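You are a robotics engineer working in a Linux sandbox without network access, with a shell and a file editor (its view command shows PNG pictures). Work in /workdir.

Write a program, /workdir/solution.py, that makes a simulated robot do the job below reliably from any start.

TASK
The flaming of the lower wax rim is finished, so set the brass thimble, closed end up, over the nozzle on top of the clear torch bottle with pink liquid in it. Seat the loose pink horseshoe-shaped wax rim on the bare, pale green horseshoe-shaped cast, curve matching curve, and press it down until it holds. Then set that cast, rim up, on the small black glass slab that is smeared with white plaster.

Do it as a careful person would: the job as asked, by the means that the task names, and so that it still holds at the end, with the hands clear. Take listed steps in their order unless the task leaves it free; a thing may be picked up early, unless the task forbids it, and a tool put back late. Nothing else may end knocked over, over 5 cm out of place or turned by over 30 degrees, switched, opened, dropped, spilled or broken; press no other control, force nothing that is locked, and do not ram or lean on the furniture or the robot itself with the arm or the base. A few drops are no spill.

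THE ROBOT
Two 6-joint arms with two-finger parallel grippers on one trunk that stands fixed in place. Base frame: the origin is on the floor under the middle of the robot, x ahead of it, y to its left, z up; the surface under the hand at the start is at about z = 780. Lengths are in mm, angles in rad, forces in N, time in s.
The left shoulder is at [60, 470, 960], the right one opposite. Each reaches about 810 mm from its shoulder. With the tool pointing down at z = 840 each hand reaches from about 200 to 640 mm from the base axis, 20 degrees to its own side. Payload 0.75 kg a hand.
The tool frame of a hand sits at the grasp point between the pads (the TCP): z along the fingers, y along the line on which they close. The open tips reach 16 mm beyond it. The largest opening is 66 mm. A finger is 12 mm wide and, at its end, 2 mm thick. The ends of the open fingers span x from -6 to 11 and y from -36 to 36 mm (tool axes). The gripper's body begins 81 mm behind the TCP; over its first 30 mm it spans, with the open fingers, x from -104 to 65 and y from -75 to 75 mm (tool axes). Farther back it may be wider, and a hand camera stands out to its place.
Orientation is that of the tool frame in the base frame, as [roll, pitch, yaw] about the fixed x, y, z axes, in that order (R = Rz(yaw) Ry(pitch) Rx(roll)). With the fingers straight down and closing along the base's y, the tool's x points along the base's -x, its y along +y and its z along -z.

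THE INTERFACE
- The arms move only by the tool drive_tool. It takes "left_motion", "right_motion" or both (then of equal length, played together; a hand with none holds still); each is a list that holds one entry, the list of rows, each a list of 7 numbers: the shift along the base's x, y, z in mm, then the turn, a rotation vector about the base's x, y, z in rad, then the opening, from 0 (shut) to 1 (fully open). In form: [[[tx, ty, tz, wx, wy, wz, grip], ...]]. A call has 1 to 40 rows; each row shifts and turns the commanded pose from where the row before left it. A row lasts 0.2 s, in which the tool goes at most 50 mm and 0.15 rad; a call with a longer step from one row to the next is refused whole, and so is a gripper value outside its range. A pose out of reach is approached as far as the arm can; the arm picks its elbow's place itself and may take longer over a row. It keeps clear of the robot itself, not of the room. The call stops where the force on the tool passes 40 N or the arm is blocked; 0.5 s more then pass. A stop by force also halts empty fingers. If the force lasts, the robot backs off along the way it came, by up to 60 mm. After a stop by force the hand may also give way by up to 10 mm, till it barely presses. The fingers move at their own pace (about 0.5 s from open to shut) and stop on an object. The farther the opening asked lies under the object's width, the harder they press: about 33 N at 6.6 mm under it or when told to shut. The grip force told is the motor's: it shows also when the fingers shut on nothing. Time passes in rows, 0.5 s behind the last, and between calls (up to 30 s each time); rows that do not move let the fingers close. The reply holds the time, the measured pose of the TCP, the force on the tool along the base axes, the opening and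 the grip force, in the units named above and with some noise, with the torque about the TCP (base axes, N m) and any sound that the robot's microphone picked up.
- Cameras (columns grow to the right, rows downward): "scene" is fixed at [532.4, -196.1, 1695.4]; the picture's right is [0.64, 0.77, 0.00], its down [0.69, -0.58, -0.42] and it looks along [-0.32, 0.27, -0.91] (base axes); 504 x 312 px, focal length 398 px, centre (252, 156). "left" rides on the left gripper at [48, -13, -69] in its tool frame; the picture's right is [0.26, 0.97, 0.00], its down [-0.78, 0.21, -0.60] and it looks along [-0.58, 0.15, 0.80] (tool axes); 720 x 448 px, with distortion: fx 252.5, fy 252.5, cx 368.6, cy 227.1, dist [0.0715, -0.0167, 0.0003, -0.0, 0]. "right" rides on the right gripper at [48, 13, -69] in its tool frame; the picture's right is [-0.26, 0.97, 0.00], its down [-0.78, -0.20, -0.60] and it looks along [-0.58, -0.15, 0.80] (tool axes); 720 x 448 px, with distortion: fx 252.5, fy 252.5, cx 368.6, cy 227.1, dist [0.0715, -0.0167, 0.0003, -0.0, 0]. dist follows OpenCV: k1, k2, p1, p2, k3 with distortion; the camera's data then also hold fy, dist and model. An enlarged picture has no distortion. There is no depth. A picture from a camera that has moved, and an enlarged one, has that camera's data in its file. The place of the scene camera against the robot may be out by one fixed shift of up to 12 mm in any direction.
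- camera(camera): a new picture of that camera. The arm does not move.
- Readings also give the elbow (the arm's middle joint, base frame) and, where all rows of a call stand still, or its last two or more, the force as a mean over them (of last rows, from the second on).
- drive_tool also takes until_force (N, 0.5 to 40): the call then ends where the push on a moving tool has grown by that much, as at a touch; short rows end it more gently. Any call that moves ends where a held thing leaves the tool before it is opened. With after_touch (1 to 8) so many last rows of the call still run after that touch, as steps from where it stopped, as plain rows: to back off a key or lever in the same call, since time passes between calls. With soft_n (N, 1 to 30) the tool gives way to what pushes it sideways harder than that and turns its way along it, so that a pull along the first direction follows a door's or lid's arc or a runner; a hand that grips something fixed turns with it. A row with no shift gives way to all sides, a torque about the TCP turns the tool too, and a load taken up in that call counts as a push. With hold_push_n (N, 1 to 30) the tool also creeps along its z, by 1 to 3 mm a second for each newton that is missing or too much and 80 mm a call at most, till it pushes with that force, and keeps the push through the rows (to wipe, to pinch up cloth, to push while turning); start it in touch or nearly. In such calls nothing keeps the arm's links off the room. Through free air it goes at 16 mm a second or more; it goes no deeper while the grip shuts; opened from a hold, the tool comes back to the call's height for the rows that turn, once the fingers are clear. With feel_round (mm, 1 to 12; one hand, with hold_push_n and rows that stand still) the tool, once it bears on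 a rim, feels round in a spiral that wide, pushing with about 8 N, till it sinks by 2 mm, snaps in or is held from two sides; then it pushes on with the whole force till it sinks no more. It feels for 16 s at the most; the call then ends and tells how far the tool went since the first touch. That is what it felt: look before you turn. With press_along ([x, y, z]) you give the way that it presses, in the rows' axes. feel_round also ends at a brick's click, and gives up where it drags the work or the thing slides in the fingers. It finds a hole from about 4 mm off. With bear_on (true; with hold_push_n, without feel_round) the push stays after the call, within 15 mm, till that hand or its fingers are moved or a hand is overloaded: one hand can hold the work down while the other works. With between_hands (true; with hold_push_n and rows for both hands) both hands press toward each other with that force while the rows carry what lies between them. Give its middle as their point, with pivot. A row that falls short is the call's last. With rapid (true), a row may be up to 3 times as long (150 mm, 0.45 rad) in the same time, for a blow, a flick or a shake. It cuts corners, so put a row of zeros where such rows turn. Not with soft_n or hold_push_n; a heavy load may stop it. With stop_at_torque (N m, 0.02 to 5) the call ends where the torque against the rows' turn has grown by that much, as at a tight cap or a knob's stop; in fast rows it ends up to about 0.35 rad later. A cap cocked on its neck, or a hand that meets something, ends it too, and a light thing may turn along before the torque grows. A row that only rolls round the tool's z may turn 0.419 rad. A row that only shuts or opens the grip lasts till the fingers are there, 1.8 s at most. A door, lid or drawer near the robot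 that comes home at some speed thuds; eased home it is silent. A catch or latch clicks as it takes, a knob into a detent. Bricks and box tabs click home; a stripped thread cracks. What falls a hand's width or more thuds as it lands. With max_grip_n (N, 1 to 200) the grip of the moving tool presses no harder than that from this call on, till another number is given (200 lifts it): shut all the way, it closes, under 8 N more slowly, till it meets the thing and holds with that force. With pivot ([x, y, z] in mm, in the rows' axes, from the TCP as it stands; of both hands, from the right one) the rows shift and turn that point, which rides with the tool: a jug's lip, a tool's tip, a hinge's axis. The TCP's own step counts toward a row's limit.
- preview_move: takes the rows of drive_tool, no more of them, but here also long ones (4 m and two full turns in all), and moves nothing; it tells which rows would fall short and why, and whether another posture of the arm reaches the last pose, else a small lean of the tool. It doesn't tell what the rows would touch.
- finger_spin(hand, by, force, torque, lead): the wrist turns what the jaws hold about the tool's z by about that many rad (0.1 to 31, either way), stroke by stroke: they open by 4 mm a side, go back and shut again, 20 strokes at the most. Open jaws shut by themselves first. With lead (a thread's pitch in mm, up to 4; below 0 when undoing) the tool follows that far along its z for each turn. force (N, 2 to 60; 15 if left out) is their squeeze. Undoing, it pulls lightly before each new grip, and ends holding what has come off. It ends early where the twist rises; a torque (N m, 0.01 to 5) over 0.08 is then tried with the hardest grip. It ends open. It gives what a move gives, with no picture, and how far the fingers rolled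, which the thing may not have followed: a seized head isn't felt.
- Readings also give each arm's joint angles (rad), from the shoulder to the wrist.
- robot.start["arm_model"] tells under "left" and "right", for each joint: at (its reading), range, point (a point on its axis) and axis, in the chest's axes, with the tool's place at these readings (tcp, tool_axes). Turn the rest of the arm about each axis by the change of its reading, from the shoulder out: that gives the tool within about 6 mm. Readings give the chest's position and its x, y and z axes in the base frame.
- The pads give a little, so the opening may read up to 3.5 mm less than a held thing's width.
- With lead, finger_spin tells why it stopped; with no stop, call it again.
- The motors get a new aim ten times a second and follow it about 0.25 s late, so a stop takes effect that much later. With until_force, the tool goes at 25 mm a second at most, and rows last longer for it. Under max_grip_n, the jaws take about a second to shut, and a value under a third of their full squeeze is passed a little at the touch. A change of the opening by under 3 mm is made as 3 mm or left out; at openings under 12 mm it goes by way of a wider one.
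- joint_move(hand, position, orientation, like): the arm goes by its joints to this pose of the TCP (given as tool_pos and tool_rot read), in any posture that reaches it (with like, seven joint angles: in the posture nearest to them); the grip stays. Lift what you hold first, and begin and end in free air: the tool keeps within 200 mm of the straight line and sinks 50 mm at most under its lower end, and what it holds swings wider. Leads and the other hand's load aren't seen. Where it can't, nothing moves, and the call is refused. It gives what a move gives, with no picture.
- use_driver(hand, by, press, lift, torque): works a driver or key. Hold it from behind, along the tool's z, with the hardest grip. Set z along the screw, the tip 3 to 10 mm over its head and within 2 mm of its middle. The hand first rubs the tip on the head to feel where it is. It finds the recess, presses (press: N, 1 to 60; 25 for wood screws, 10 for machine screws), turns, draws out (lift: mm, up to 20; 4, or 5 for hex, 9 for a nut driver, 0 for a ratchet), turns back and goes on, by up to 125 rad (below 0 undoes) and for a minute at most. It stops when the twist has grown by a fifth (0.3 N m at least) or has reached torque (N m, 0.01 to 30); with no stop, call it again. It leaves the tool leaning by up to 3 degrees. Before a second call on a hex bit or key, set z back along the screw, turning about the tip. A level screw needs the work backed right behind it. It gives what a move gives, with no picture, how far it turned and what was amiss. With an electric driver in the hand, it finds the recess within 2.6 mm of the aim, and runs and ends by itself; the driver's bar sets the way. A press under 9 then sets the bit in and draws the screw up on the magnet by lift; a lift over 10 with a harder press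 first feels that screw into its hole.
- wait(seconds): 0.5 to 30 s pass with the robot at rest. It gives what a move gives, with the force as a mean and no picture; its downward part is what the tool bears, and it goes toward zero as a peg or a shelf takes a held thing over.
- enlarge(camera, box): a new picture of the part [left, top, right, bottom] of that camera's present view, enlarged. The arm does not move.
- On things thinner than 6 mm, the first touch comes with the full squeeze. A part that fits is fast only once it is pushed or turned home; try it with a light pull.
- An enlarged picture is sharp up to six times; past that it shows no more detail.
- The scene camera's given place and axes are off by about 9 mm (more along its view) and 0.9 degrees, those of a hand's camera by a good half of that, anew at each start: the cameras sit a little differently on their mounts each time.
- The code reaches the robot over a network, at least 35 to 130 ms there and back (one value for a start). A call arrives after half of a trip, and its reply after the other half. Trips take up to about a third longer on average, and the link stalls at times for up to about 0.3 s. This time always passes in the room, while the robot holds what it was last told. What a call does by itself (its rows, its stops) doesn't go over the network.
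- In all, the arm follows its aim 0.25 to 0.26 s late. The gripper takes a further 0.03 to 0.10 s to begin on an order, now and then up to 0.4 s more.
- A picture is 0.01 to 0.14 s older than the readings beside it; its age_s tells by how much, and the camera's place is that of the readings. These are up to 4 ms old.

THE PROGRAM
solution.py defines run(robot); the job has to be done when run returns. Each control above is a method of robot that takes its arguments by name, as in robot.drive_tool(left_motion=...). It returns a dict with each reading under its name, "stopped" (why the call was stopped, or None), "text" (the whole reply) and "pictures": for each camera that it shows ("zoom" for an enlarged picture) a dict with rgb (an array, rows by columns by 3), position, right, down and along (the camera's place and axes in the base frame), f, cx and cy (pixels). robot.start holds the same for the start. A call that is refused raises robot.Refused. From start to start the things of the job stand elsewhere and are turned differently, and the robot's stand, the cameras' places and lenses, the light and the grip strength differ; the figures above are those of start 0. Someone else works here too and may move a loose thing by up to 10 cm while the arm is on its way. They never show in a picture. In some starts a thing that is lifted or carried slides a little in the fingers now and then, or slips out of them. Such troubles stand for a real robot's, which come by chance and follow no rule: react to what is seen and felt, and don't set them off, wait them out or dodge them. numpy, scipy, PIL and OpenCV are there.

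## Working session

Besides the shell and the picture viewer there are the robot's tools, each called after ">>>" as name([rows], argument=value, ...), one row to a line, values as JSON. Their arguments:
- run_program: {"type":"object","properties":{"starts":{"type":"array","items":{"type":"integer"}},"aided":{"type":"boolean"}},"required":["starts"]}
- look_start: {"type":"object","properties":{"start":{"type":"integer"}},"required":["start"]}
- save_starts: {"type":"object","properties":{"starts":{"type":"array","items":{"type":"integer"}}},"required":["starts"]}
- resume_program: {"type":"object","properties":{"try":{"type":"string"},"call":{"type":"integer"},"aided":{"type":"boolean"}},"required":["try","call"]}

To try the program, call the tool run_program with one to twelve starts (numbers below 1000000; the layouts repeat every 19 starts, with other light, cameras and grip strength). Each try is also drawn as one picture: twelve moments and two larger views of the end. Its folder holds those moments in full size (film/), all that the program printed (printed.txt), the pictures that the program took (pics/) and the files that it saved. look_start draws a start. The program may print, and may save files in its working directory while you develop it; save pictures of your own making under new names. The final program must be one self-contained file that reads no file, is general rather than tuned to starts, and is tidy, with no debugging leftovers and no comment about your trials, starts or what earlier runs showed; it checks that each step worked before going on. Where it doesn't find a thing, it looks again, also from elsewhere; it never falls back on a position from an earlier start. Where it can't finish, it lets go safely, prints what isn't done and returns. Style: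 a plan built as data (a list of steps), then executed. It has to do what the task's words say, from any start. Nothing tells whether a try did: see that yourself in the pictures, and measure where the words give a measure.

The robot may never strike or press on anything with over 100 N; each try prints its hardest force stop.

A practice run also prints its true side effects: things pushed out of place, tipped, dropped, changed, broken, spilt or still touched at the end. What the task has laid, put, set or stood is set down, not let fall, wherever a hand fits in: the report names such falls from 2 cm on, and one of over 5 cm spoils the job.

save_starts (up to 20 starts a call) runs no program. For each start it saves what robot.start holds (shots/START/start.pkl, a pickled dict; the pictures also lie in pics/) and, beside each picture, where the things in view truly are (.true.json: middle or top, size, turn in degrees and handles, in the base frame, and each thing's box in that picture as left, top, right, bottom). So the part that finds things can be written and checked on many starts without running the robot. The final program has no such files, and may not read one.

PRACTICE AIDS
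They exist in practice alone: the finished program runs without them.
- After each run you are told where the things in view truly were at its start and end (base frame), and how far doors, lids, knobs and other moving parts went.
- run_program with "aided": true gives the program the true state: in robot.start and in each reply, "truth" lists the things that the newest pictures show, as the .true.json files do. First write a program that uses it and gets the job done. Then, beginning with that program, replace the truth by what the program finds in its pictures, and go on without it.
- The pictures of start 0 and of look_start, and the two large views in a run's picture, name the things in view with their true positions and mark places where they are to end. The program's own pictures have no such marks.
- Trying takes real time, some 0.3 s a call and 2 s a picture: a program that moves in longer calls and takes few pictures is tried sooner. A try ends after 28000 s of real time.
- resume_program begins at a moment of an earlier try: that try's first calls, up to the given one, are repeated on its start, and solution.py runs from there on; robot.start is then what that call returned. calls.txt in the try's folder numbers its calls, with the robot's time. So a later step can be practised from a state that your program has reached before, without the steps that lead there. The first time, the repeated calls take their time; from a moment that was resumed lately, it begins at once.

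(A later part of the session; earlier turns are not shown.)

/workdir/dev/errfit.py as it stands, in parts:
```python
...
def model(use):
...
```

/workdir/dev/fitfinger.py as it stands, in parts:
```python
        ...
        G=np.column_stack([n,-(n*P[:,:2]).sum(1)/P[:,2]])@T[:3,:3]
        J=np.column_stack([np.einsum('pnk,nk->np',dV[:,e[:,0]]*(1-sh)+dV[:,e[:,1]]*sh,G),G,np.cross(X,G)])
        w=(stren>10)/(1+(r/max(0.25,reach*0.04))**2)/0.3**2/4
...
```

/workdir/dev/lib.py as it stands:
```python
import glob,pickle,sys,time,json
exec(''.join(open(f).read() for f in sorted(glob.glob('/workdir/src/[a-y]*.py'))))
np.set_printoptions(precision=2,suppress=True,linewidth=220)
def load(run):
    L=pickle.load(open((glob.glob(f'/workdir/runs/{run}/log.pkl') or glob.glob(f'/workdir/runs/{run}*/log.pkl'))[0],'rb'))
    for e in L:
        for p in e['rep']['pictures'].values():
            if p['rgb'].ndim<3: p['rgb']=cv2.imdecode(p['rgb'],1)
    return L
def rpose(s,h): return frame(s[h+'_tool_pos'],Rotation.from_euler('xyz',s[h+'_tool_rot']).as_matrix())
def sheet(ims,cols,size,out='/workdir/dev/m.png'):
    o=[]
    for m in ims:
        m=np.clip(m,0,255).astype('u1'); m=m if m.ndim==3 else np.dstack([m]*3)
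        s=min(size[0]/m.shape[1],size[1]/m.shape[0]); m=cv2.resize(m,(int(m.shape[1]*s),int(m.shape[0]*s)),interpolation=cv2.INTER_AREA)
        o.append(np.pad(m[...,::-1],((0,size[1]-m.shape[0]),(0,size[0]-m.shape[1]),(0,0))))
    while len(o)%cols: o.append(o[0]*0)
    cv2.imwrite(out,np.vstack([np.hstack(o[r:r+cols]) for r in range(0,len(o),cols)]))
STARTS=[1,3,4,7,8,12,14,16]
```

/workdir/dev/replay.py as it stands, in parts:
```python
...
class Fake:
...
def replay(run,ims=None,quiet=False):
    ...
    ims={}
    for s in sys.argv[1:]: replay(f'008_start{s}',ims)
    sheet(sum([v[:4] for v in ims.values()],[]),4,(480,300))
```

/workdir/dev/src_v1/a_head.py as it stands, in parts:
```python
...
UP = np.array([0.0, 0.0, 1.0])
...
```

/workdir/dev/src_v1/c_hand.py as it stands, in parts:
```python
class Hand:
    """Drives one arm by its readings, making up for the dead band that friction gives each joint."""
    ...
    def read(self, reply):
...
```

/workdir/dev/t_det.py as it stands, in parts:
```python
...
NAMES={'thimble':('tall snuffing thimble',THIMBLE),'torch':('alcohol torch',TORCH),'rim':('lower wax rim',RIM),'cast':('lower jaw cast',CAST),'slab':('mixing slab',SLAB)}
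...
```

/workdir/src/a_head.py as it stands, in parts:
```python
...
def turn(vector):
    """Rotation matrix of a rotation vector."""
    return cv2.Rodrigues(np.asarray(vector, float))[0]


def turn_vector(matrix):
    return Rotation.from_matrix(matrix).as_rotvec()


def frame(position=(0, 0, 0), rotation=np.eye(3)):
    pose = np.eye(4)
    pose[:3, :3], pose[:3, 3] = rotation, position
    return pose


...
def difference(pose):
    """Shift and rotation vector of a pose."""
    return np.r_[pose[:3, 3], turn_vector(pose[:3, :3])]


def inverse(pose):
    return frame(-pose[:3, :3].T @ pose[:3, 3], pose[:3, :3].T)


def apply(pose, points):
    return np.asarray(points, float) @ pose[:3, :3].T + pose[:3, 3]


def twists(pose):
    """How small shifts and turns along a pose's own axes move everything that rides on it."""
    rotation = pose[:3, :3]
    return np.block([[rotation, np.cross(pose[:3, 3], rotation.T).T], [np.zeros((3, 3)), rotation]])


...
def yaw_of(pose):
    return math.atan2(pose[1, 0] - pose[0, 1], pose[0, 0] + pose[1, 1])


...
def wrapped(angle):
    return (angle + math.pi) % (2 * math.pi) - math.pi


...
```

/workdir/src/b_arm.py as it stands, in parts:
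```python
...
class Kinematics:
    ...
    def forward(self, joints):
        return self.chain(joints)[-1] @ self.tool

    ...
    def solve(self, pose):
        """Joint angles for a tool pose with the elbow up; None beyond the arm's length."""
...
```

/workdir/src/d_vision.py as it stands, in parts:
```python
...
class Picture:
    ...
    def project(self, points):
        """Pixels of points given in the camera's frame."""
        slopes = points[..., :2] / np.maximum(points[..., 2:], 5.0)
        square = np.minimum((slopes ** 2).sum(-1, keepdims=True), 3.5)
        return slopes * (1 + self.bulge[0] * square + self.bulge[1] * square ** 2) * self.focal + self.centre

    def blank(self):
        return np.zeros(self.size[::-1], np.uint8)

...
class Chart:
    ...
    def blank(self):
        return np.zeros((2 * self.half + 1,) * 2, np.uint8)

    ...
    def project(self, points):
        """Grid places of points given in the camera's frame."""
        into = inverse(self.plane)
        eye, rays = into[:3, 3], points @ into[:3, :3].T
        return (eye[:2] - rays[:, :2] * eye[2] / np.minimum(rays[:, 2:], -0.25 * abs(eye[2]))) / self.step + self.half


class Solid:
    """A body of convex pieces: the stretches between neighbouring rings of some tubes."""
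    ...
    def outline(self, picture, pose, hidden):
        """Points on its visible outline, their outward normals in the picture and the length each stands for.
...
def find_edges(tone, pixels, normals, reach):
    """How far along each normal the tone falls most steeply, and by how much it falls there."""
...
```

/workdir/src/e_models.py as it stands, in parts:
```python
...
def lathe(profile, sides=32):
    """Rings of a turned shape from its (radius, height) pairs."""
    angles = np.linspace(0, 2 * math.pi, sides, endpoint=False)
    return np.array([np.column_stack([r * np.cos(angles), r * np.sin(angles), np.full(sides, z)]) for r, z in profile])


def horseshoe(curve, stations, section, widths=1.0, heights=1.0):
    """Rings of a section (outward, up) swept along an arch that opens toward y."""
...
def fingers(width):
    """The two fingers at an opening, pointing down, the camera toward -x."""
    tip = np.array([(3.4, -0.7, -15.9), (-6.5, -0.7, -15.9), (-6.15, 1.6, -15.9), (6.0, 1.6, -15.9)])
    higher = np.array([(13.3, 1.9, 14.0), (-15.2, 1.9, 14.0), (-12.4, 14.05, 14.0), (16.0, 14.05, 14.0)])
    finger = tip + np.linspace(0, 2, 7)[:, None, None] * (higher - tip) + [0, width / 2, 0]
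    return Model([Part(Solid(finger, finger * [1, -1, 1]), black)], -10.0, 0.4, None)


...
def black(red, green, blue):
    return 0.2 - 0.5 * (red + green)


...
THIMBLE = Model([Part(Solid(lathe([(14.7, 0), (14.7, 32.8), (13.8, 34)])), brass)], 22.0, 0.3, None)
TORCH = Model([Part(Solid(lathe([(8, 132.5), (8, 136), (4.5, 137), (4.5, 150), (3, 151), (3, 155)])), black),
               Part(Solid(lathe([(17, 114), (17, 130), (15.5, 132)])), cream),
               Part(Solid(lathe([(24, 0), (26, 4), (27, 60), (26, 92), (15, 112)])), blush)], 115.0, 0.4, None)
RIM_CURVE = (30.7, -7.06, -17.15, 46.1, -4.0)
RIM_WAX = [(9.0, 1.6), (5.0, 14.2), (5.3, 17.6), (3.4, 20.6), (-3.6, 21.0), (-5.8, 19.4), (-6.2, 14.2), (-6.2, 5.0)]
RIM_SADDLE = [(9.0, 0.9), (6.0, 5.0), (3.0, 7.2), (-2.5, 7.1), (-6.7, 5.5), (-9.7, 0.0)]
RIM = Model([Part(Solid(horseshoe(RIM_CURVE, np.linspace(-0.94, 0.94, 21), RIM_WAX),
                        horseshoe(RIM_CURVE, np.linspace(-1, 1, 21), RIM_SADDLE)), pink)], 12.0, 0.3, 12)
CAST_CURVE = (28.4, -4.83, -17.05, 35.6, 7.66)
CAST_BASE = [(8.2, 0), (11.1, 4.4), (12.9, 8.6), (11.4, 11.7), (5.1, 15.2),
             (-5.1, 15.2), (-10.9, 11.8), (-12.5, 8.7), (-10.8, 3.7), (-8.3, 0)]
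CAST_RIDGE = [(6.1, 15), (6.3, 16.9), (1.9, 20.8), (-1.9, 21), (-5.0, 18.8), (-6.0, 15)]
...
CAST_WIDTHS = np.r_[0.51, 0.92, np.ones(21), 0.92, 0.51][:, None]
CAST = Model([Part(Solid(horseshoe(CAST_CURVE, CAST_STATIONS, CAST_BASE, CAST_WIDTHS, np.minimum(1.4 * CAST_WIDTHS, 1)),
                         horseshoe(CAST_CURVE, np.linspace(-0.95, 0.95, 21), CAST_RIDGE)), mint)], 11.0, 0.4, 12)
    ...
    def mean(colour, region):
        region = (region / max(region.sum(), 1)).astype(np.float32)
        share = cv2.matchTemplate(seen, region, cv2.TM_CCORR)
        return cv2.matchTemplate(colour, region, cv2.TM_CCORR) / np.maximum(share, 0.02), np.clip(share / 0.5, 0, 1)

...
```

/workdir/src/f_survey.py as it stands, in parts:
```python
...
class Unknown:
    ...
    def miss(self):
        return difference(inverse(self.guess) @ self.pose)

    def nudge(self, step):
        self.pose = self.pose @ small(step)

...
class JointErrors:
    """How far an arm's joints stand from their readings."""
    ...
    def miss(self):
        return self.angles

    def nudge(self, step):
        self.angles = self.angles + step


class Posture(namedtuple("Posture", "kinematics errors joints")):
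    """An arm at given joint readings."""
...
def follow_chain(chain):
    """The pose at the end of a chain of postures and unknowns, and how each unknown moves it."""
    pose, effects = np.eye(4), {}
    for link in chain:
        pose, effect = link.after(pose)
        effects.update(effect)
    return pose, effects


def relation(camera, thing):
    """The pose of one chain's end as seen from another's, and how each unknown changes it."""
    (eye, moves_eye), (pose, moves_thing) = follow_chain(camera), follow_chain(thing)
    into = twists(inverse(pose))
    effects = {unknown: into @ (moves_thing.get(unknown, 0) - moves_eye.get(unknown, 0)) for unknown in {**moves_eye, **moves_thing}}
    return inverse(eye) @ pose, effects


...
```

```bash
cd /workdir/dev && cat > bundle.py <<'E'
from replay import *
import os
def rimT(p):
    s=np.linspace(-1,1,21); h=(1+p[6]*s*s)[:,None]
    return [(horseshoe(p[:5],s*p[5],p[7:23].reshape(-1,2)),horseshoe(p[:5],s,p[23:35].reshape(-1,2),1.0,h))]
def castT(p):
    s=np.r_[-p[5],-p[6],np.linspace(-1,1,21),p[6],p[5]]
    prof=p[9:29].reshape(-1,2); W=p[41:].reshape(2,25).T
    w=np.where(prof[:,0]>0,W[:,:1],W[:,1:]); h=np.r_[p[7],np.ones(23),p[7]][:,None]
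    return [(horseshoe(p[:5],s,prof,w,h),horseshoe(p[:5],np.linspace(-1,1,21)*p[8],p[29:41].reshape(-1,2)))]
def thimT(p): return [(lathe([(p[0],0),(p[1],p[2]),(p[3],p[4])]),)]
def torchT(p):
    q=p.reshape(-1,2); return [(lathe(q[:6]),),(lathe(q[6:10]),),(lathe(q[10:]),)]
def fingT(p):
    tip=np.column_stack([p[:8].reshape(4,2),[p[16]]*4]); hi=np.column_stack([p[8:16].reshape(4,2),[14.]*4])
    f=tip+np.linspace(0,2,7)[:,None,None]*(hi-tip)+[0,33,0]; return [(f,f*[1,-1,1])]
W0=CAST_WIDTHS[:,0]
SH={'rim':[rimT,np.r_[RIM_CURVE,.94,.3,np.ravel(RIM_WAX),np.ravel(RIM_SADDLE)],np.r_[[3]*5,.05,.2,[.6]*28],RIM],
 'cast':[castT,np.r_[CAST_CURVE,1.11,1.04,.72,.95,np.ravel(CAST_BASE),np.ravel(CAST_RIDGE),W0,W0],np.r_[[3]*5,.05,.03,.1,.05,[.6]*32,[.06]*50],CAST],
 'thimble':[thimT,np.array([14.7,14.7,32.8,13.8,34]),np.array([1,1,1,1,.2]),THIMBLE],
 'torch':[torchT,np.ravel([(8,132.5),(8,136),(4.5,137),(4.5,150),(3,151),(3,155),(17,114),(17,128),(16.5,130.5),(15,132),(24,0),(26,4),(26.5,35),(26.8,65),(26.5,92),(21,104),(15,112)]),np.ravel([(1,2)]*10+[(2,.2),(2,1),(2,.1),(2,.1),(2,4),(2,.1),(2,2)]),TORCH],
 'fingers':[fingT,np.r_[np.ravel([(3.4,-.7),(-6.5,-.7),(-6.15,1.6),(6,1.6),(13.3,1.9),(-15.2,1.9),(-12.4,14.05),(16,14.05)]),-15.9],np.r_[[1.5,.4]*4,[2,1]*4,.3],None]}
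P0={k:v[1].copy() for k,v in SH.items()}
if os.path.exists('bundle.pkl'):
    for k,v in pickle.load(open('bundle.pkl','rb')).items(): SH[k][1]=v
def grav(K,q):
    ch=K.chain(q); tw=K.twists(q); pt=np.array([apply(l,a) for l,a in zip(ch,K.points)]); T=K.forward(q)
    ms=[(1,.9,(pt[1]+pt[2])/2),(2,.8,(pt[2]+pt[4])/2),(5,.8,apply(T,[-10,0,-110]))]
    return np.array([sum(m*9.81*tw[:,j]@np.r_[-UP,np.cross(c,-UP)]/1000 for l,m,c in ms if l>=j) for j in range(6)])
SAG=JointErrors(); SAG.spread=np.array([1e-6,.01,.01,.03,.03,.03])*float(sys.argv[1])+1e-7
def after(self,_):
    g=grav(self.kinematics,self.joints); j=self.joints+self.errors.angles+SAG.angles*g; tw=self.kinematics.twists(j)
    return self.kinematics.forward(j),{self.errors:tw,SAG:tw*g}
obs=[]; anchors=[]; allc=[]
for s in STARTS:
    B,rec,cams=replay(f'008_start{s}',quiet=True); allc.append(cams); seen=set()
    for sh,t,chain,f,hid,tr in rec:
        name=t.name if t else 'fingers'
        if t and chain[-1] not in seen:
            seen.add(chain[-1]); anchors.append((chain[-1],t.name,tr))
        close=name=='fingers' or (sh.camera.name!='scene' and sh.picture.focal[0]>300)
        if name=='slab' or not close: obs.append((name,sh.chain,chain,f,None,None,None)); continue
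        tones=[black(*sh.picture.colours)] if name=='fingers' else [p.tone(*sh.picture.colours) for p in t.model.parts]
        obs.append((name,[sh.camera.mount] if name=='fingers' else sh.chain,chain,f,sh.picture,[x.astype('f2') for x in tones],sh.picture.blank() if name=='fingers' else hid))
    for o in obs:
        if o[4] is not None: o[4].colours=None
    del B,rec
Posture.after=after
for c in allc:
    for s in ('left','right'): c[s].fingers.spread=np.array([.1]*3+[.001]*3)
YAW={'rim':0,'cast':0}
slots={}; n=0; so={}
for k,v in SH.items(): so[k]=n; n+=len(v[1])
for o in obs:
    for u in relation(o[1],o[2])[1]:
        if u not in slots: slots[u]=n; n+=6
print('unknowns',n)
for it in range(10):
    reach=[2.5,2,1.5][it] if it<3 else 1.2
    H=np.zeros((n,n)); g=np.zeros(n); stats={}; sol={}; dV={}
    for k,(T,p,sig,_) in SH.items():
        V=lambda p:[np.vstack([t.reshape(-1,3) for t in part]) for part in T(p)]
        sol[k]=[Solid(*part) for part in T(p)]; v0=V(p); d=[V(p+1e-4*e) for e in np.eye(len(p))]
        dV[k]=[np.array([(x[i]-v0[i])/1e-4 for x in d]) for i in range(len(v0))]
        i=so[k]+np.arange(len(p)); H[i,i]+=1/sig**2; g[i]+=(P0[k]-p)/sig**2
        if k in('rim','cast'):
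            def pin(j,r,sd): H[np.ix_(i,i)]+=np.outer(j,j)/sd**2; g[i]+=j*r/sd**2
            for ax,lo,hi in ([(2,0,21)] if k=='cast' else [(2,0,20.8)]):
                for v,t in((v0[0][:,ax].argmin(),lo),(v0[0][:,ax].argmax(),hi)): pin(dV[k][0][:,v,ax],t-v0[0][v,ax],.2)
            a,b=v0[0][:,1].argmin(),v0[0][:,1].argmax(); pin(dV[k][0][:,a,1]+dV[k][0][:,b,1],-v0[0][a,1]-v0[0][b,1],.3)
    for u,s in slots.items():
        i=s+np.arange(6); H[i,i]+=1/u.spread**2; g[i]-=u.miss()/u.spread**2
    for u,name,tr in anchors:
        i=slots[u]+np.arange(6); J=np.c_[u.pose[:2,:3],np.zeros((2,3))]; r=np.array(tr['centre'][:2])-u.pose[:2,3]; w=1/(.5 if name not in('slab','cast') else 1.5)**2/(1+(r@r)/100)
        H[np.ix_(i,i)]+=w*J.T@J; g[i]+=w*J.T@r
    for name,cam,chain,f,pic,tones,hid in obs:
        pose,eff=relation(cam,chain); E=np.hstack(list(eff.values())); at=np.concatenate([slots[u]+np.arange(6) for u in eff])
        if pic is None:
            J=f.root@E; r=f.pull-f.root@difference(inverse(f.pose)@pose); w=.3/(1+r@r/36); H[np.ix_(at,at)]+=w*J.T@J; g[at]+=w*J.T@r; continue
        cov=hid.copy(); idx=np.r_[at,so[name]+np.arange(len(SH[name][1]))]
        for pi,(S,tone) in enumerate(zip(sol[name],tones)):
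            X,nn,ln=S.outline(pic,pose,cov)
            if not len(X): continue
            e,sh=S.last; Pc=apply(pose,X); sc=Pc[:,2]/pic.focal[0]
            off,fall=find_edges(tone.astype('f4'),pic.project(Pc),nn,int(max(3,reach/np.median(sc)))); r=off*sc
            G=np.column_stack([nn,-(nn*Pc[:,:2]).sum(1)/Pc[:,2]])@pose[:3,:3]
            J=np.column_stack([np.column_stack([G,np.cross(X,G)])@E,np.einsum('pnk,nk->np',dV[name][pi][:,e[:,0]]*(1-sh)+dV[name][pi][:,e[:,1]]*sh,G)])
            w=(fall>.12)*ln/12/.3**2/(1+(r/max(.4,.3*reach))**2)
            H[np.ix_(idx,idx)]+=J.T@(J*w[:,None]); g[idx]+=J.T@(w*r)
            stats.setdefault(f'{name}{pi}',[]).append((np.mean((np.abs(r)<.5)&(fall>.12)),np.median(np.abs(r)),np.median(r),np.median(fall)))
    d=np.linalg.solve(H,g)
    for k in SH: SH[k][1]=SH[k][1]+d[so[k]:so[k]+len(SH[k][1])]
    for u,s in slots.items(): u.nudge(d[s:s+6])
print({k:np.mean(v,0).round(2).tolist() for k,v in stats.items()}); print('swell sd',{k:np.std(v,0)[2].round(2) for k,v in stats.items()})
st=np.array([u.miss() for u in slots if isinstance(u,Unknown) and u.spread[0]==STANCE[0]]); print('stance rms',np.sqrt((st**2).mean(0))*[1,1,1,1e3,1e3,1e3],'mean',st.mean(0)*[1,1,1,1e3,1e3,1e3])
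b=np.array([c[s].body.errors.angles for c in allc for s in('left','right')])*1000; print('b',b.mean(0),b.std(0)); print(b[:6].round(0))
m=np.array([c[s].mount.miss() for c in allc for s in('left','right')])*[1,1,1,1e3,1e3,1e3]; print('mount',m[::2].mean(0),m[1::2].mean(0),m.std(0))
m=np.array([c['scene'].mount.miss() for c in allc])*[1,1,1,1e3,1e3,1e3]; print('scene',m.mean(0),m.std(0))
print('sag',SAG.angles*1000)
for nm in NAMES:
    a=np.array([np.r_[apply(inverse(u.pose),[*tr['centre'][:2],780])[:2],math.degrees(wrapped(yaw_of(u.pose)-math.radians(tr['yaw']))),u.pose[2,3]-780] for u,name,tr in anchors if name==nm]); print(nm,'truth in frame',a.mean(0),a.std(0))
for k,v in SH.items():
    V=np.vstack([t.reshape(-1,3) for part in v[0](v[1]) for t in part]); print(k,v[1].round(2).tolist(),V.min(0),V.max(0))
pickle.dump({k:v[1] for k,v in SH.items()},open('bundle.pkl','wb'))
E
export OMP_NUM_THREADS=1; time python3 bundle.py 1
```

```text
   rescan cast True True
   rescan slab False False
   rescan torch False False
   rescan slab False False
   rescan thimble True True
   rescan thimble False False
   rescan torch False False
unknowns 1478
{'fingers0': [0.7, 0.11, -0.01, 0.45], 'thimble0': [1.0, 0.06, 0.0, 0.76], 'torch0': [0.94, 0.09, -0.01, 0.79], 'torch1': [0.87, 0.15, -0.0, 0.39], 'torch2': [0.92, 0.08, -0.01, 0.69], 'rim0': [0.97, 0.13, 0.0, 0.89], 'cast0': [0.95, 0.15, 0.01, 0.79]}
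swell sd {'fingers0': np.float64(0.03), 'thimble0': np.float64(0.03), 'torch0': np.float64(0.04), 'torch1': np.float64(0.07), 'torch2': np.float64(0.03), 'rim0': np.float64(0.04), 'cast0': np.float64(0.03)}
stance rms [0.35 0.33 0.25 1.75 1.42 0.93] mean [ 0.01  0.01 -0.02  0.07 -0.01 -0.02]
b [ 0.37  2.99 -3.57 -9.72  8.56 -3.13] [14.06  9.75 15.16 37.37 28.86 41.13]
[[  2.  10. -19. -32.  42.  47.]
 [ 10.  23. -39. -52.  52. -54.]
 [ 26.   3.   2. -59. -27.  10.]
 [  5.   7.  -1. -37.   6. -20.]
 [-15.  -9.  13.  50. -13. -20.]
 [ -9. -12.  19.  31. -26.  30.]]
mount [-0.73 -1.33 -0.11  0.28  0.71 -4.86] [ 0.5  -0.26 -1.07  1.22 -3.46  4.49] [2.47 3.08 6.12 5.67 4.57 6.84]
scene [-1.65 -2.31 -4.48  0.84  4.49 -1.2 ] [ 3.79  4.73  8.72  7.33  7.27 11.84]
sag [ 0.   -0.2   0.52  0.64  3.46  1.02]
thimble truth in frame [  0.21   0.06 -36.79   0.04] [  0.24   0.26 112.55   0.12]
torch truth in frame [  0.21   0.17 -43.52  -0.23] [ 0.19  0.27 73.21  0.12]
rim truth in frame [ 0.01 -0.26 -0.1   0.19] [0.21 0.53 0.44 0.23]
cast truth in frame [-0.29  1.62  0.09 -0.02] [1.04 0.76 0.62 0.25]
slab truth in frame [-0.63  0.24 -0.06 -0.07] [0.79 0.97 0.54 0.07]
rim [31.31, -7.61, -17.05, 49.56, -7.08, 0.94, 0.48, 9.55, 1.16, 5.0, 14.2, 5.18, 18.37, 3.8, 20.57, -3.81, 20.87, -6.0, 19.17, -6.86, 14.31, -6.2, 5.0, 9.56, 1.02, 6.06, 5.41, 2.99, 6.9, -2.46, 6.95, -6.88, 5.85, -10.2, 0.03] [-33.2  -26.61   0.03] [33.2  26.64 20.87]
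cast [29.01, -5.16, -20.19, 34.97, 9.06, 1.1, 1.03, 0.71, 0.95, 8.29, -0.3, 11.09, 4.47, 12.9, 9.02, 11.91, 11.2, 5.15, 14.84, -5.22, 14.7, -11.21, 12.04, -12.54, 9.03, -10.89, 4.01, -8.43, -0.01, 6.09, 15.0, 6.48, 16.79, 1.78, 20.7, -1.9, 21.0, -5.0, 18.8, -6.0, 15.0, 0.52, 0.94, 1.01, 1.01, 1.07, 0.97, 0.98, 0.94, 0.98, 0.94, 1.03, 1.08, 1.1, 0.99, 0.97, 0.96, 1.03, 1.06, 1.0, 0.98, 0.98, 1.02, 0.98, 0.85, 0.45, 0.54, 0.88, 0.94, 0.99, 0.96, 0.98, 1.0, 1.05, 1.09, 1.06, 1.0, 1.01, 1.0, 1.0, 1.0, 1.05, 1.08, 1.03, 1.03, 0.93, 0.93, 0.95, 1.0, 0.89, 0.52] [-36.71 -34.34  -0.3 ] [36.34 35.68 21.  ]
thimble [14.41, 14.46, 33.21, 13.73, 33.98] [-14.46 -14.46   0.  ] [14.46 14.46 33.98]
torch [8.17, 132.02, 7.89, 135.36, 4.27, 137.0, 4.25, 148.14, 3.17, 150.92, 2.15, 152.7, 16.69, 115.96, 16.06, 129.99, 15.96, 130.18, 15.0, 131.76, 24.0, 0.0, 26.7, 4.39, 27.13, 35.0, 27.2, 65.0, 27.05, 88.98, 23.27, 103.98, 15.0, 112.0] [-27.2 -27.2   0. ] [ 27.2  27.2 152.7]
fingers [1.72, -0.24, -8.57, -0.14, -8.01, 1.35, 4.49, 1.64, 12.05, 2.46, -16.98, 3.69, -14.39, 13.47, 19.66, 15.22, -16.37] [-25.39 -61.79 -16.37] [34.83 61.79 44.37]
real	1m38.035s
user	1m37.698s
sys	0m0.344s
```

```bash
cd /workdir/dev && cat > stiff.py <<'E'
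from replay import *
X=[];Y=[]
for s in STARTS:
    if s==3: continue
    L=load(f'008_start{s}'); rb=Fake(L[0]['rep']); H={k:Hand(rb,k) for k in('left','right')}; aim={k:h.pose.copy() for k,h in H.items()}
    x=[];y=[]
    for e in L[1:]:
        if e['f']!='drive_tool': continue
        for k,h in H.items():
            if k+'_motion' in e['k']:
                for r in e['k'][k+'_motion'][0]: aim[k]=frame(aim[k][:3,3]+r[:3],turn(r[3:6])@aim[k][:3,:3])
                h.read(e['rep']); F=np.array(e['rep'][k+'_wrist_force']); M=np.array(e['rep'][k+'_torque'])*1000+np.cross(h.pose[:3,3],F)
                x.append(h.kinematics.solve(aim[k])-h.joints); y.append(h.kinematics.twists(h.joints).T@np.r_[F,M]/1000)
    x=np.array(x);y=np.array(y); print(s,[np.polyfit(x[:,j],y[:,j],1).round(2).tolist() for j in range(6)],[round(np.corrcoef(x[:,j],y[:,j])[0,1],2) for j in range(6)],x.std(0)*1000)
E
python3 stiff.py
```

```text
1 [[-107.87, 0.92], [29.85, 0.53], [-108.3, -0.54], [-19.0, -0.32], [-9.43, 0.29], [0.02, 0.01]] [np.float64(-0.47), np.float64(0.24), np.float64(-0.39), np.float64(-0.65), np.float64(-0.04), np.float64(0.01)] [ 4.74 16.58 19.81 11.36 17.48 12.63]
4 [[-39.87, 0.22], [-9.99, 0.07], [-204.7, -1.17], [-2.88, 0.04], [97.39, 1.34], [0.6, -0.01]] [np.float64(-0.35), np.float64(-0.08), np.float64(-0.77), np.float64(-0.19), np.float64(0.56), np.float64(0.21)] [ 6.12 13.43 16.63 16.1  16.   15.91]
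7 [[-12.58, -0.0], [-1.37, 0.51], [-185.25, -1.21], [-0.32, 0.04], [76.67, 0.68], [-0.62, 0.02]] [np.float64(-0.1), np.float64(-0.02), np.float64(-0.69), np.float64(-0.02), np.float64(0.43), np.float64(-0.28)] [ 6.11 15.95 17.68 18.02 16.24 19.85]
8 [[-25.88, 0.16], [-7.55, 0.22], [-127.2, 0.45], [5.79, 0.15], [25.58, 0.45], [-1.16, 0.03]] [np.float64(-0.23), np.float64(-0.07), np.float64(-0.52), np.float64(0.43), np.float64(0.16), np.float64(-0.38)] [ 5.67 17.74 19.05 13.72 19.26 16.88]
12 [[39.52, -0.25], [-25.69, 0.03], [-123.28, -2.07], [2.22, 0.09], [4.56, -0.66], [-1.69, 0.02]] [np.float64(0.43), np.float64(-0.24), np.float64(-0.5), np.float64(0.12), np.float64(0.03), np.float64(-0.43)] [ 5.68 16.4  15.57 15.37 14.69 16.28]
14 [[-20.69, 0.49], [10.2, 0.56], [-93.56, 0.17], [-9.6, -0.16], [-30.95, 0.03], [-1.03, 0.01]] [np.float64(-0.12), np.float64(0.1), np.float64(-0.36), np.float64(-0.38), np.float64(-0.17), np.float64(-0.26)] [ 5.68 15.68 18.22 10.61 18.18 10.24]
16 [[19.25, -0.15], [-19.74, 0.31], [-89.64, 0.18], [-6.67, -0.13], [23.23, 0.9], [0.91, -0.02]] [np.float64(0.16), np.float64(-0.13), np.float64(-0.42), np.float64(-0.26), np.float64(0.17), np.float64(0.22)] [ 5.96 13.02 20.37  8.99 19.37  9.26]
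```

```bash
cd /workdir/dev && cat > stiff2.py <<'E'
from replay import *
for s in (7,):
    L=load(f'008_start{s}'); rb=Fake(L[0]['rep']); H={k:Hand(rb,k) for k in('left','right')}; aim={k:h.pose.copy() for k,h in H.items()}
    for e in L[1:]:
        if e['f']!='drive_tool': continue
        for k,h in H.items():
            if k+'_motion' in e['k']:
                q0=h.joints
                for r in e['k'][k+'_motion'][0]: aim[k]=frame(aim[k][:3,3]+r[:3],turn(r[3:6])@aim[k][:3,:3])
                h.read(e['rep']); F=np.array(e['rep'][k+'_wrist_force']); M=np.array(e['rep'][k+'_torque'])*1000+np.cross(h.pose[:3,3],F)
                print(k[0],len(e['k'][k+'_motion'][0]),'dq',(h.joints-q0).round(1),'aim-q',((h.kinematics.solve(aim[k])-h.joints)*1000).round(),'rot',(1000*turn_vector(aim[k][:3,:3]@h.pose[:3,:3].T)).round(),'tau',(h.kinematics.twists(h.joints).T@np.r_[F,M]/1000).round(2))
    print(e['rep']['text'])
print([e for e in L if e['f']=='drive_tool'][3]['rep']['text'])
E
python3 stiff2.py | cut -c1-400
```

```text
l 10 dq [-0.2 -0.5  0.7  0.  -0.2 -0.8] aim-q [  4.  -3.   7. -10. -10.   3.] rot [  4. -11.  -1.] tau [ 0.27 -0.1  -4.37  0.27 -2.15  0.03]
r 15 dq [-0.2 -0.4  1.1  0.2 -1.2 -1.3] aim-q [ 16.  -8.  14. -49. -40.  54.] rot [  9. -34. -11.] tau [ 0.43 -0.2  -5.04  0.37 -2.39  0.03]
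r 10 dq [ 0.   0.3 -0.3 -0.1  0.4 -0.5] aim-q [ 12.  14.  -1. -25. -32.  19.] rot [  1. -27.   7.] tau [-0.34  1.3   5.07 -0.12  2.51  0.05]
r 8 dq [-0.2 -0.1  0.2  0.1 -0.3  0.3] aim-q [  9. -11.   9. -34. -31.  43.] rot [  6. -35. -13.] tau [-0.17  0.41 -4.62 -0.02 -2.47 -0.1 ]
r 20 dq [ 0.3  0.2 -0.8 -0.4  0.4  1. ] aim-q [  7.  14. -15. -21.   4.  19.] rot [ -6. -11.  -9.] tau [-1.56  1.96  6.32  0.21  4.02  0.02]
r 10 dq [-0.1 -0.   0.1  0.4 -0.2 -0.8] aim-q [  9. -30.  10. -33. -23.  29.] rot [ 19. -40. -13.] tau [ 0.21  1.04 -2.33  0.07 -2.2  -0.05]
r 15 dq [ 0.1  0.2 -0.5 -0.1  0.5  0.3] aim-q [  8.  11.   1. -24. -13.  14.] rot [-12. -17.  -7.] tau [-0.06  0.18  2.7  -0.03  2.53  0.  ]
r 18 dq [-0.2 -1.   1.1  0.   0.2  0.1] aim-q [ 19.  -9.  31. -21. -23.  21.] rot [-15. -14.  -2.] tau [-0.19 -0.63 -4.39 -0.16 -2.7  -0.04]
l 17 dq [ 0.2  1.  -0.8 -0.  -0.4  0.2] aim-q [  9.  14. -29. -16.   5.  13.] rot [  0. -18.  -0.] tau [-0.29  1.5   5.9   0.07  4.28  0.03]
l 14 dq [-0.1 -0.1  0.5  0.6 -0.8 -1.2] aim-q [  8. -27.  -5. -36. -21.  39.] rot [-19. -40.  11.] tau [-0.51  1.95 -3.76  0.29 -1.99  0.  ]
l 8 dq [ 0.1  0.  -0.1 -0.4  0.1  0.6] aim-q [ 12.  17. -28. -48.   3.  56.] rot [  5. -12.  10.] tau [-0.14  0.63  5.08 -0.22  2.51 -0.01]
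l 17 dq [-0.2 -0.4  0.4 -0.7  0.3  1.5] aim-q [  0. -11.  -5.  -5.   5.   7.] rot [ -6. -14.   5.] tau [ 1.35  0.11 -5.   -0.29 -3.27  0.06]
l 11 dq [ 0.1  0.4 -0.2 -0.1  0.3  0.9] aim-q [ -1.  18. -24.  12.   2.  -6.] rot [-8.  5.  4.] tau [-1.82  0.38  4.62  0.73  2.64  0.05]
l 9 dq [-0.1 -0.1  0.1  0.3 -0.3 -0.7] aim-q [ -6. -16. -11.  15.   0. -18.] rot [-20. -13.  -1.] tau [ 1.03  0.5  -4.66 -0.28 -2.81 -0.06]
l 15 dq [ 0.   0.3 -1.   0.3  0.5 -1.2] aim-q [  5.  16. -33.  -5.  13.   3.] rot [ 2. -5. -2.] tau [-0.04  2.99  7.05 -0.    4.82  0.04]
l 9 dq [ 0.1  0.   0.2 -0.3 -0.3  0.7] aim-q [  3.  17. -22.  -1.  14.   4.] rot [6. 4. 4.] tau [-0.09 -3.13 -2.71 -0.27 -0.7   0.04]
l 19 dq [-0.  -1.1  0.8  0.3  0.6 -0.8] aim-q [ 14. -10.  14. -10.  -7.  11.] rot [ 6. -9. -3.] tau [ 0.27 -0.19 -4.27  0.19 -2.84  0.02]
1.82 times; it has an f, cx and cy of its own
clock: 11.0
left_tool_pos: [227.5, 331.7, 1052.0]
left_tool_rot: [-3.131, 0.005, 2.543]
left_wrist_force: [8.2, -8.4, 7.0]
left_torque: [0.21, 0.18, 0.03]
left_grip_width: 66.0
left_finger_force: 0.0
left_joint angles: [0.682, -0.475, 0.0, 2.053, 0.01, 1.559, 0.084]
left_elbow: [-5.1, 523.0, 1254.0]
right_tool_pos: [364.6, -216.0, 856.1]
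right_tool_rot: [3.14, 0.265, -2.189]
right_wrist_force: [12.8, 9.7, -4.2]
right_torque: [-0.29, 0.3, 0.13]
right_grip_width: 66.0
right_finger_force: 0.0
right_joint angles: [0.654, 0.197, 0.0, 2.075, 0.136, 0.621, -0.401]
right_elbow: [153.0, -399.2, 1241.9]
right joints allow a turn about the tool's z of: [3.491, -2.618]
chest position: [0.2, 0.1, 960.1]
chest axes: [[1.0, 0.0, 0.0], [0.0, 1.0, 0.0], [0.0, 0.0, 1.0]]
```

```bash
cd /workdir/dev && cat > stiff3.py <<'E'
from replay import *
L=load('007'); rb=Fake(L[0]['rep']); h=Hand(rb,'left'); aim=h.pose.copy()
for e in L[1:]:
    q0=h.joints
    for r in e['k']['left_motion'][0]: aim=frame(aim[:3,3]+r[:3],turn(r[3:6])@aim[:3,:3])
    h.read(e['rep']); F=np.array(e['rep']['left_wrist_force']); M=np.array(e['rep']['left_torque'])
    if e['tag'] not in('zero','tinyrot','tinyshift','down+tinyrot','grip','griphalf'): print(e['tag'][:8].ljust(8),'dq',((h.joints-q0)*1000).round().astype(int),'aim-q',((h.kinematics.solve(aim)-h.joints)*1000).round().astype(int),'rot',(1000*turn_vector(aim[:3,:3]@h.pose[:3,:3].T)).round().astype(int),F.round().astype(int),M)
E
python3 stiff3.py
```

```text
go       dq [-246  -46  584    2 -548 -249] aim-q [ 4 11  8 -5 -9  8] rot [10  3  2] [ 2 -2  6] [0.36 0.19 0.  ]
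down     dq [ 1  2  3  0 -6  1] aim-q [ 4 21 -1 -5 -5  8] rot [14  7  2] [ 1 -2  7] [0.36 0.23 0.  ]
down     dq [ 0  1  5  0 -6  0] aim-q [ 4 23 -3 -5 -5  8] rot [14  7  2] [ 2 -2  7] [0.4  0.21 0.  ]
down     dq [ 0  6  2  0 -5  0] aim-q [ 4 20 -1 -5 -6  9] rot [12  5  2] [ 1 -1  6] [0.37 0.24 0.01]
down     dq [ 0  0  6  0 -9  0] aim-q [ 4 23 -3 -5 -4  9] rot [14  7  2] [ 0 -2  8] [0.4  0.19 0.01]
down     dq [ 0  2  6  0 -7  0] aim-q [ 4 24 -6 -5 -3  9] rot [14  7  2] [ 1 -2  7] [ 0.39  0.23 -0.05]
down     dq [ 0  1  4  0 -5  0] aim-q [ 4 26 -7 -5 -4  9] rot [14  7  2] [ 1 -2  7] [ 0.39  0.25 -0.06]
yaw.01   dq [ 0  4 -1  0 -3  7] aim-q [ 4 22 -6 -5  0 12] rot [14  7  5] [ 2 -2  6] [ 0.29  0.35 -0.04]
yaw.01   dq [ 1  0  5  0 -5 12] aim-q [  3  22 -11  -5   5  10] rot [14  7  4] [ 4 -3  6] [ 0.23  0.36 -0.02]
yaw.01   dq [-1  0  0  2  1 13] aim-q [  4  21 -11  -6   4   7] rot [14  5  0] [2 0 4] [0.13 0.23 0.01]
yaw.01   dq [0 0 0 0 0 7] aim-q [  4  21 -11  -6   4  10] rot [14  6  3] [1 0 3] [-0.02  0.05 -0.01]
yaw.01   dq [ 0  0  0  0  0 10] aim-q [  4  21 -11  -6   4  10] rot [14  6  3] [0 1 3] [-0.07  0.04 -0.02]
yaw.01   dq [0 0 0 0 0 9] aim-q [  4  21 -12  -6   4  11] rot [14  6  4] [0 0 3] [-0.02  0.06 -0.02]
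pitch.01 dq [0 0 0 0 0 0] aim-q [  8  17  -6 -14  -5  18] rot [14 -4  4] [0 0 4] [-0.04  0.03  0.  ]
pitch.01 dq [  6   0   6 -16 -11  20] aim-q [ 5 14 -6 -6 -3  5] rot [ 8  0 -3] [ 5 -4  6] [0.27 0.39 0.02]
pitch.01 dq [ 1  0  6 -1 -5  1] aim-q [  8   9  -6 -13  -6  11] rot [  6 -11  -3] [ 6 -6  3] [0.25 0.35 0.05]
pitch.01 dq [  3   0   3 -11  -8   9] aim-q [  9   5  -3 -11  -7  10] rot [  2 -11  -4] [ 7 -7  4] [0.26 0.32 0.03]
pitch.01 dq [  6  -1  10 -13 -13  12] aim-q [ 7  2 -7 -7 -3  6] rot [ -2 -10  -4] [ 9 -9  2] [0.24 0.36 0.02]
pitch.01 dq [  1   0   6  -3 -11   2] aim-q [  9  -2  -7 -12  -1  12] rot [ -1 -15  -3] [10 -9  0] [0.26 0.33 0.08]
yawbig   dq [  14   16  -46  -27   84 1213] aim-q [ -6  18 -14  20  -7  -7] rot [-14  11   8] [-11  12  -2] [-0.29 -0.31 -0.12]
yawbig   dq [   -4    -8    48    16   -85 -1200] aim-q [ -1 -10  -8  -2   0  -1] rot [-13 -14   0] [ 11 -14  -2] [ 0.42  0.28 -0.01]
yawbig   dq [   4    5  -45  -17   85 1205] aim-q [ -7  21 -17  21  -7 -11] rot [-15  12   4] [-10  13  -2] [-0.27 -0.33 -0.03]
yawbig   dq [   -5    -4    44    19   -88 -1205] aim-q [  0 -11  -8  -3   2  -1] rot [-11 -14  -2] [ 11 -14  -1] [0.39 0.25 0.02]
yawbig   dq [   6    6  -45  -19   84 1202] aim-q [ -8  19 -17  21  -4  -9] rot [-14  13   8] [-11  12  -3] [-0.26 -0.33 -0.13]
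yawbig   dq [   -4    -8    45    17   -81 -1202] aim-q [ -2 -10  -9  -1  -1  -1] rot [-14 -14   1] [ 12 -14  -2] [0.37 0.25 0.01]
pitchbig dq [ 157 -106  219 -469 -266  461] aim-q [  7  -7  -6 -16  -1  21] rot [-14 -19   2] [ 10 -14  -2] [0.32 0.18 0.2 ]
pitchbig dq [-158   66 -200  470  252 -467] aim-q [  0  30 -28  -2  13   5] rot [12  9  5] [-12  10  -2] [-0.28 -0.27 -0.01]
pitchbig dq [ 161  -64  198 -477 -247  474] aim-q [ 5 -9 -3 -9 -6 14] rot [-18 -15   0] [  9 -13  -2] [0.35 0.13 0.21]
pitchbig dq [-161   69 -203  476  252 -473] aim-q [  0  25 -23  -1   9   4] rot [8 7 5] [-11  11  -2] [-0.25 -0.32 -0.05]
pitchbig dq [ 159  -72  206 -468 -255  472] aim-q [  7  -6  -6 -17  -3  15] rot [-12 -20  -4] [  9 -14  -3] [0.31 0.14 0.16]
pitchbig dq [-157   66 -197  465  248 -470] aim-q [ -3  31 -32   3  16   2] rot [10 12  7] [-11  10  -3] [-0.24 -0.27 -0.02]
xbig     dq [-134  180 -267   15   87 -142] aim-q [  0  26 -31  -6  15   6] rot [10  4  5] [-14  11  -2] [-0.21 -0.37 -0.01]
xbig     dq [ 123 -135  239   -6  -69  133] aim-q [  9 -14  -4  -7  -3  12] rot [-12 -19   0] [ 12 -12  -2] [0.24 0.35 0.03]
xbig     dq [-122  136 -242    5   74 -130] aim-q [ -2  25 -28  -5   9   3] rot [7 2 3] [-14  11  -2] [-0.2  -0.32  0.  ]
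xbig     dq [ 124 -137  237   -5  -66  131] aim-q [  6 -13   2  -7 -10  11] rot [-13 -20   1] [ 12 -12   0] [ 0.25  0.34 -0.01]
xbig     dq [-124  137 -235    4   64 -130] aim-q [ -2  25 -30  -5  11   2] rot [7 2 3] [-14  11  -2] [-0.24 -0.39  0.  ]
xbig     dq [ 124 -134  236   -6  -67  132] aim-q [  7 -16   1  -5  -7   9] rot [-14 -19   0] [ 12 -13  -2] [0.27 0.33 0.  ]
out      dq [  -3  228 -389   -1  140   -8] aim-q [  0  23 -25  -4   6   3] rot [ 5 -1  2] [-13  13  -2] [-0.34 -0.28 -0.01]
out      dq [  0  56 -87   0  29   1] aim-q [ -1  23 -32  -3  15  -1] rot [6 2 0] [-15  15  -2] [-0.35 -0.23  0.04]
```

```bash
cd /workdir/dev && cat > stiff4.py <<'E'
from replay import *
logs=[load(f'008_start{s}') for s in STARTS if s!=3]
for L in logs:
    for e in L: e['rep']['pictures']={}
for mode in ('rotvec','xyz','XYZ','sum','rebase','round3'):
  X=[]
  for L in logs:
    rb=Fake(L[0]['rep']); H={k:Hand(rb,k) for k in('left','right')}; aim={k:h.pose.copy() for k,h in H.items()}
    for e in L[1:]:
        if e['f']!='drive_tool': continue
        for k,h in H.items():
            if k+'_motion' in e['k']:
                rows=np.array(e['k'][k+'_motion'][0]); q0=h.joints
                if mode=='sum': rows=rows.sum(0)[None]
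                if mode=='rebase': aim[k][:3,:3]=h.pose[:3,:3]
                if mode=='round3': rows=rows.round(3)
                for r in rows: aim[k]=frame(aim[k][:3,3]+r[:3],(Rotation.from_euler(mode,r[3:6]).as_matrix() if mode in('xyz','XYZ') else turn(r[3:6]))@aim[k][:3,:3])
                h.read(e['rep']); q=h.kinematics.solve(aim[k])
                if q is not None: X.append(np.r_[q-h.joints,np.sign(h.joints-q0),turn_vector(aim[k][:3,:3]@h.pose[:3,:3].T),(aim[k]-h.pose)[:3,3]/1000])
  X=np.array(X); print(mode,(X[:,:6].std(0)*1000).round(),'band',((X[:,:6]*X[:,6:12]).mean(0)*1000).round(),X[:,12:].std(0)*1000,X[:,12:].mean(0)*1000)
E
python3 stiff4.py
```

```text
rotvec [ 6. 16. 19. 14. 18. 15.] band [-0. 12.  8. -2.  2.  2.] [12.78 12.53  6.73  1.99  2.89  7.75] [ -3.18 -17.58   0.1    1.63  -1.07   1.27]
xyz [ 9. 18. 21. 19. 21. 18.] band [-0. 13.  8. -3.  1.  0.] [18.21 16.33  8.92  1.99  2.89  7.75] [ -0.64 -16.13  -1.07   1.63  -1.07   1.27]
XYZ [10. 17. 23. 23. 26. 23.] band [ 0. 11.  9. -1.  3.  3.] [16.65 16.   14.34  1.99  2.89  7.75] [ -5.82 -19.02   1.24   1.63  -1.07   1.27]
sum [ 58.  72. 125. 116. 135.  89.] band [-3. 15.  1.  5. -7. -4.] [96.13 92.11 58.92  1.99  2.9   7.78] [23.72  4.96 11.66  1.63 -1.06  1.28]
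rebase [ 8. 21. 27. 22. 26. 19.] band [-2. 15. 13. -9.  4. -5.] [19.74 19.34  6.52  1.99  2.89  7.75] [-2.56 -6.8  -0.42  1.63 -1.07  1.27]
round3 [ 6. 16. 19. 15. 19. 16.] band [-0. 12.  9. -3.  2.  1.] [13.16 13.03  7.28  1.99  2.89  7.75] [ -2.81 -17.2    0.28   1.63  -1.07   1.27]
```

```bash
cd /workdir/dev && cat > stiff5.py <<'E'
from replay import *
X=[];Y=[];I=[];W=[]
for n,s in enumerate([s for s in STARTS if s!=3]):
    L=load(f'008_start{s}')
    rb=Fake(L[0]['rep']); H={k:Hand(rb,k) for k in('left','right')}; aim={k:h.pose.copy() for k,h in H.items()}
    for e in L[1:]:
        if e['f']!='drive_tool': continue
        for k,h in H.items():
            if k+'_motion' in e['k']:
                rows=np.array(e['k'][k+'_motion'][0]); q0=h.joints; K=h.kinematics
                for r in rows: aim[k]=frame(aim[k][:3,3]+r[:3],turn(r[3:6])@aim[k][:3,:3])
                h.read(e['rep']); q=K.solve(aim[k]); tw=K.twists(h.joints)
                g=[tw.T@np.r_[-UP,np.cross(c,-UP)]/1000 for c in (apply(h.pose,[0,0,-100]),apply(h.pose,[0,0,-200]))]
                F=np.array(e['rep'][k+'_wrist_force']); M=np.array(e['rep'][k+'_torque'])*1000
                W.append((q-h.joints,tw.T@np.r_[F,np.cross(h.pose[:3,3],F)]/1000,tw.T@np.r_[0,0,0,M]/1000,tw.T@np.r_[F,np.cross(apply(h.pose,[0,0,-199.7]),F)]/1000))
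                X.append(np.c_[np.sign(h.joints-q0),g[0],np.ones(6)]); Y.append(q-h.joints); I.append(2*n+(k=='left'))
X=np.array(X);Y=np.array(Y);I=np.array(I)
for j in range(6):
    c=np.linalg.lstsq(X[:,j],Y[:,j],rcond=None)[0]; r=Y[:,j]-X[:,j]@c
    A=np.c_[X[:,j,:2],np.eye(14)[I]]; c2=np.linalg.lstsq(A,Y[:,j],rcond=None)[0]
    print(j,c*1000,'res',r.std()*1000,'per-arm const',c2[:2]*1000,(Y[:,j]-A@c2).std()*1000,'g sd',X[:,j,1].std())
W=np.array(W)
for j in range(6): print(j,[np.corrcoef(X[:,j,0],W[:,k,j])[0,1].round(2) for k in range(4)],[(X[:,j,0]*W[:,k,j]).mean().round(3) for k in range(4)])
E
python3 stiff5.py
```

```text
0 [1.08 0.   7.1 ] res 5.687136042359744 per-arm const [ 1.13 -0.  ] 5.404845267873194 g sd 0.0
1 [ 14.29 -34.31  13.81] res 10.483997821187362 per-arm const [ 13.66 -30.25] 9.852058064336209 g sd 0.12039951386012311
2 [  9.52  19.43 -10.94] res 16.24239519329629 per-arm const [ 9.26 -1.78] 14.455446852685435 g sd 0.02882939405049554
3 [  2.16 272.69 -14.9 ] res 13.493476242697774 per-arm const [  2.24 282.58] 12.356918421263707 g sd 0.018798528364105716
4 [  2.38 251.86 -13.75] res 17.388032014091074 per-arm const [  3.14 261.41] 15.4184701579878 g sd 0.017721879629839125
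5 [    2.5  36008.2     12.39] res 15.073957566865573 per-arm const [    2.18 26127.06] 14.132775022267804 g sd 1.9997684089861095e-05
0 [np.float64(0.18), np.float64(-0.35), np.float64(-0.14), np.float64(-0.71)] [np.float64(-0.0), np.float64(-0.307), np.float64(-0.013), np.float64(-0.244)]
1 [np.float64(0.73), np.float64(0.19), np.float64(-0.21), np.float64(-0.87)] [np.float64(0.012), np.float64(0.364), np.float64(-0.069), np.float64(-2.125)]
2 [np.float64(0.49), np.float64(-0.92), np.float64(0.43), np.float64(-0.91)] [np.float64(0.008), np.float64(-4.38), np.float64(0.148), np.float64(-1.679)]
3 [np.float64(-0.04), np.float64(0.4), np.float64(-0.57), np.float64(0.16)] [np.float64(-0.002), np.float64(0.116), np.float64(-0.053), np.float64(0.0)]
4 [np.float64(0.09), np.float64(0.42), np.float64(-0.86), np.float64(0.32)] [np.float64(0.002), np.float64(1.349), np.float64(-0.3), np.float64(0.0)]
5 [np.float64(0.16), np.float64(0.09), np.float64(-0.13), np.float64(-0.04)] [np.float64(0.002), np.float64(0.0), np.float64(-0.006), np.float64(-0.0)]
```

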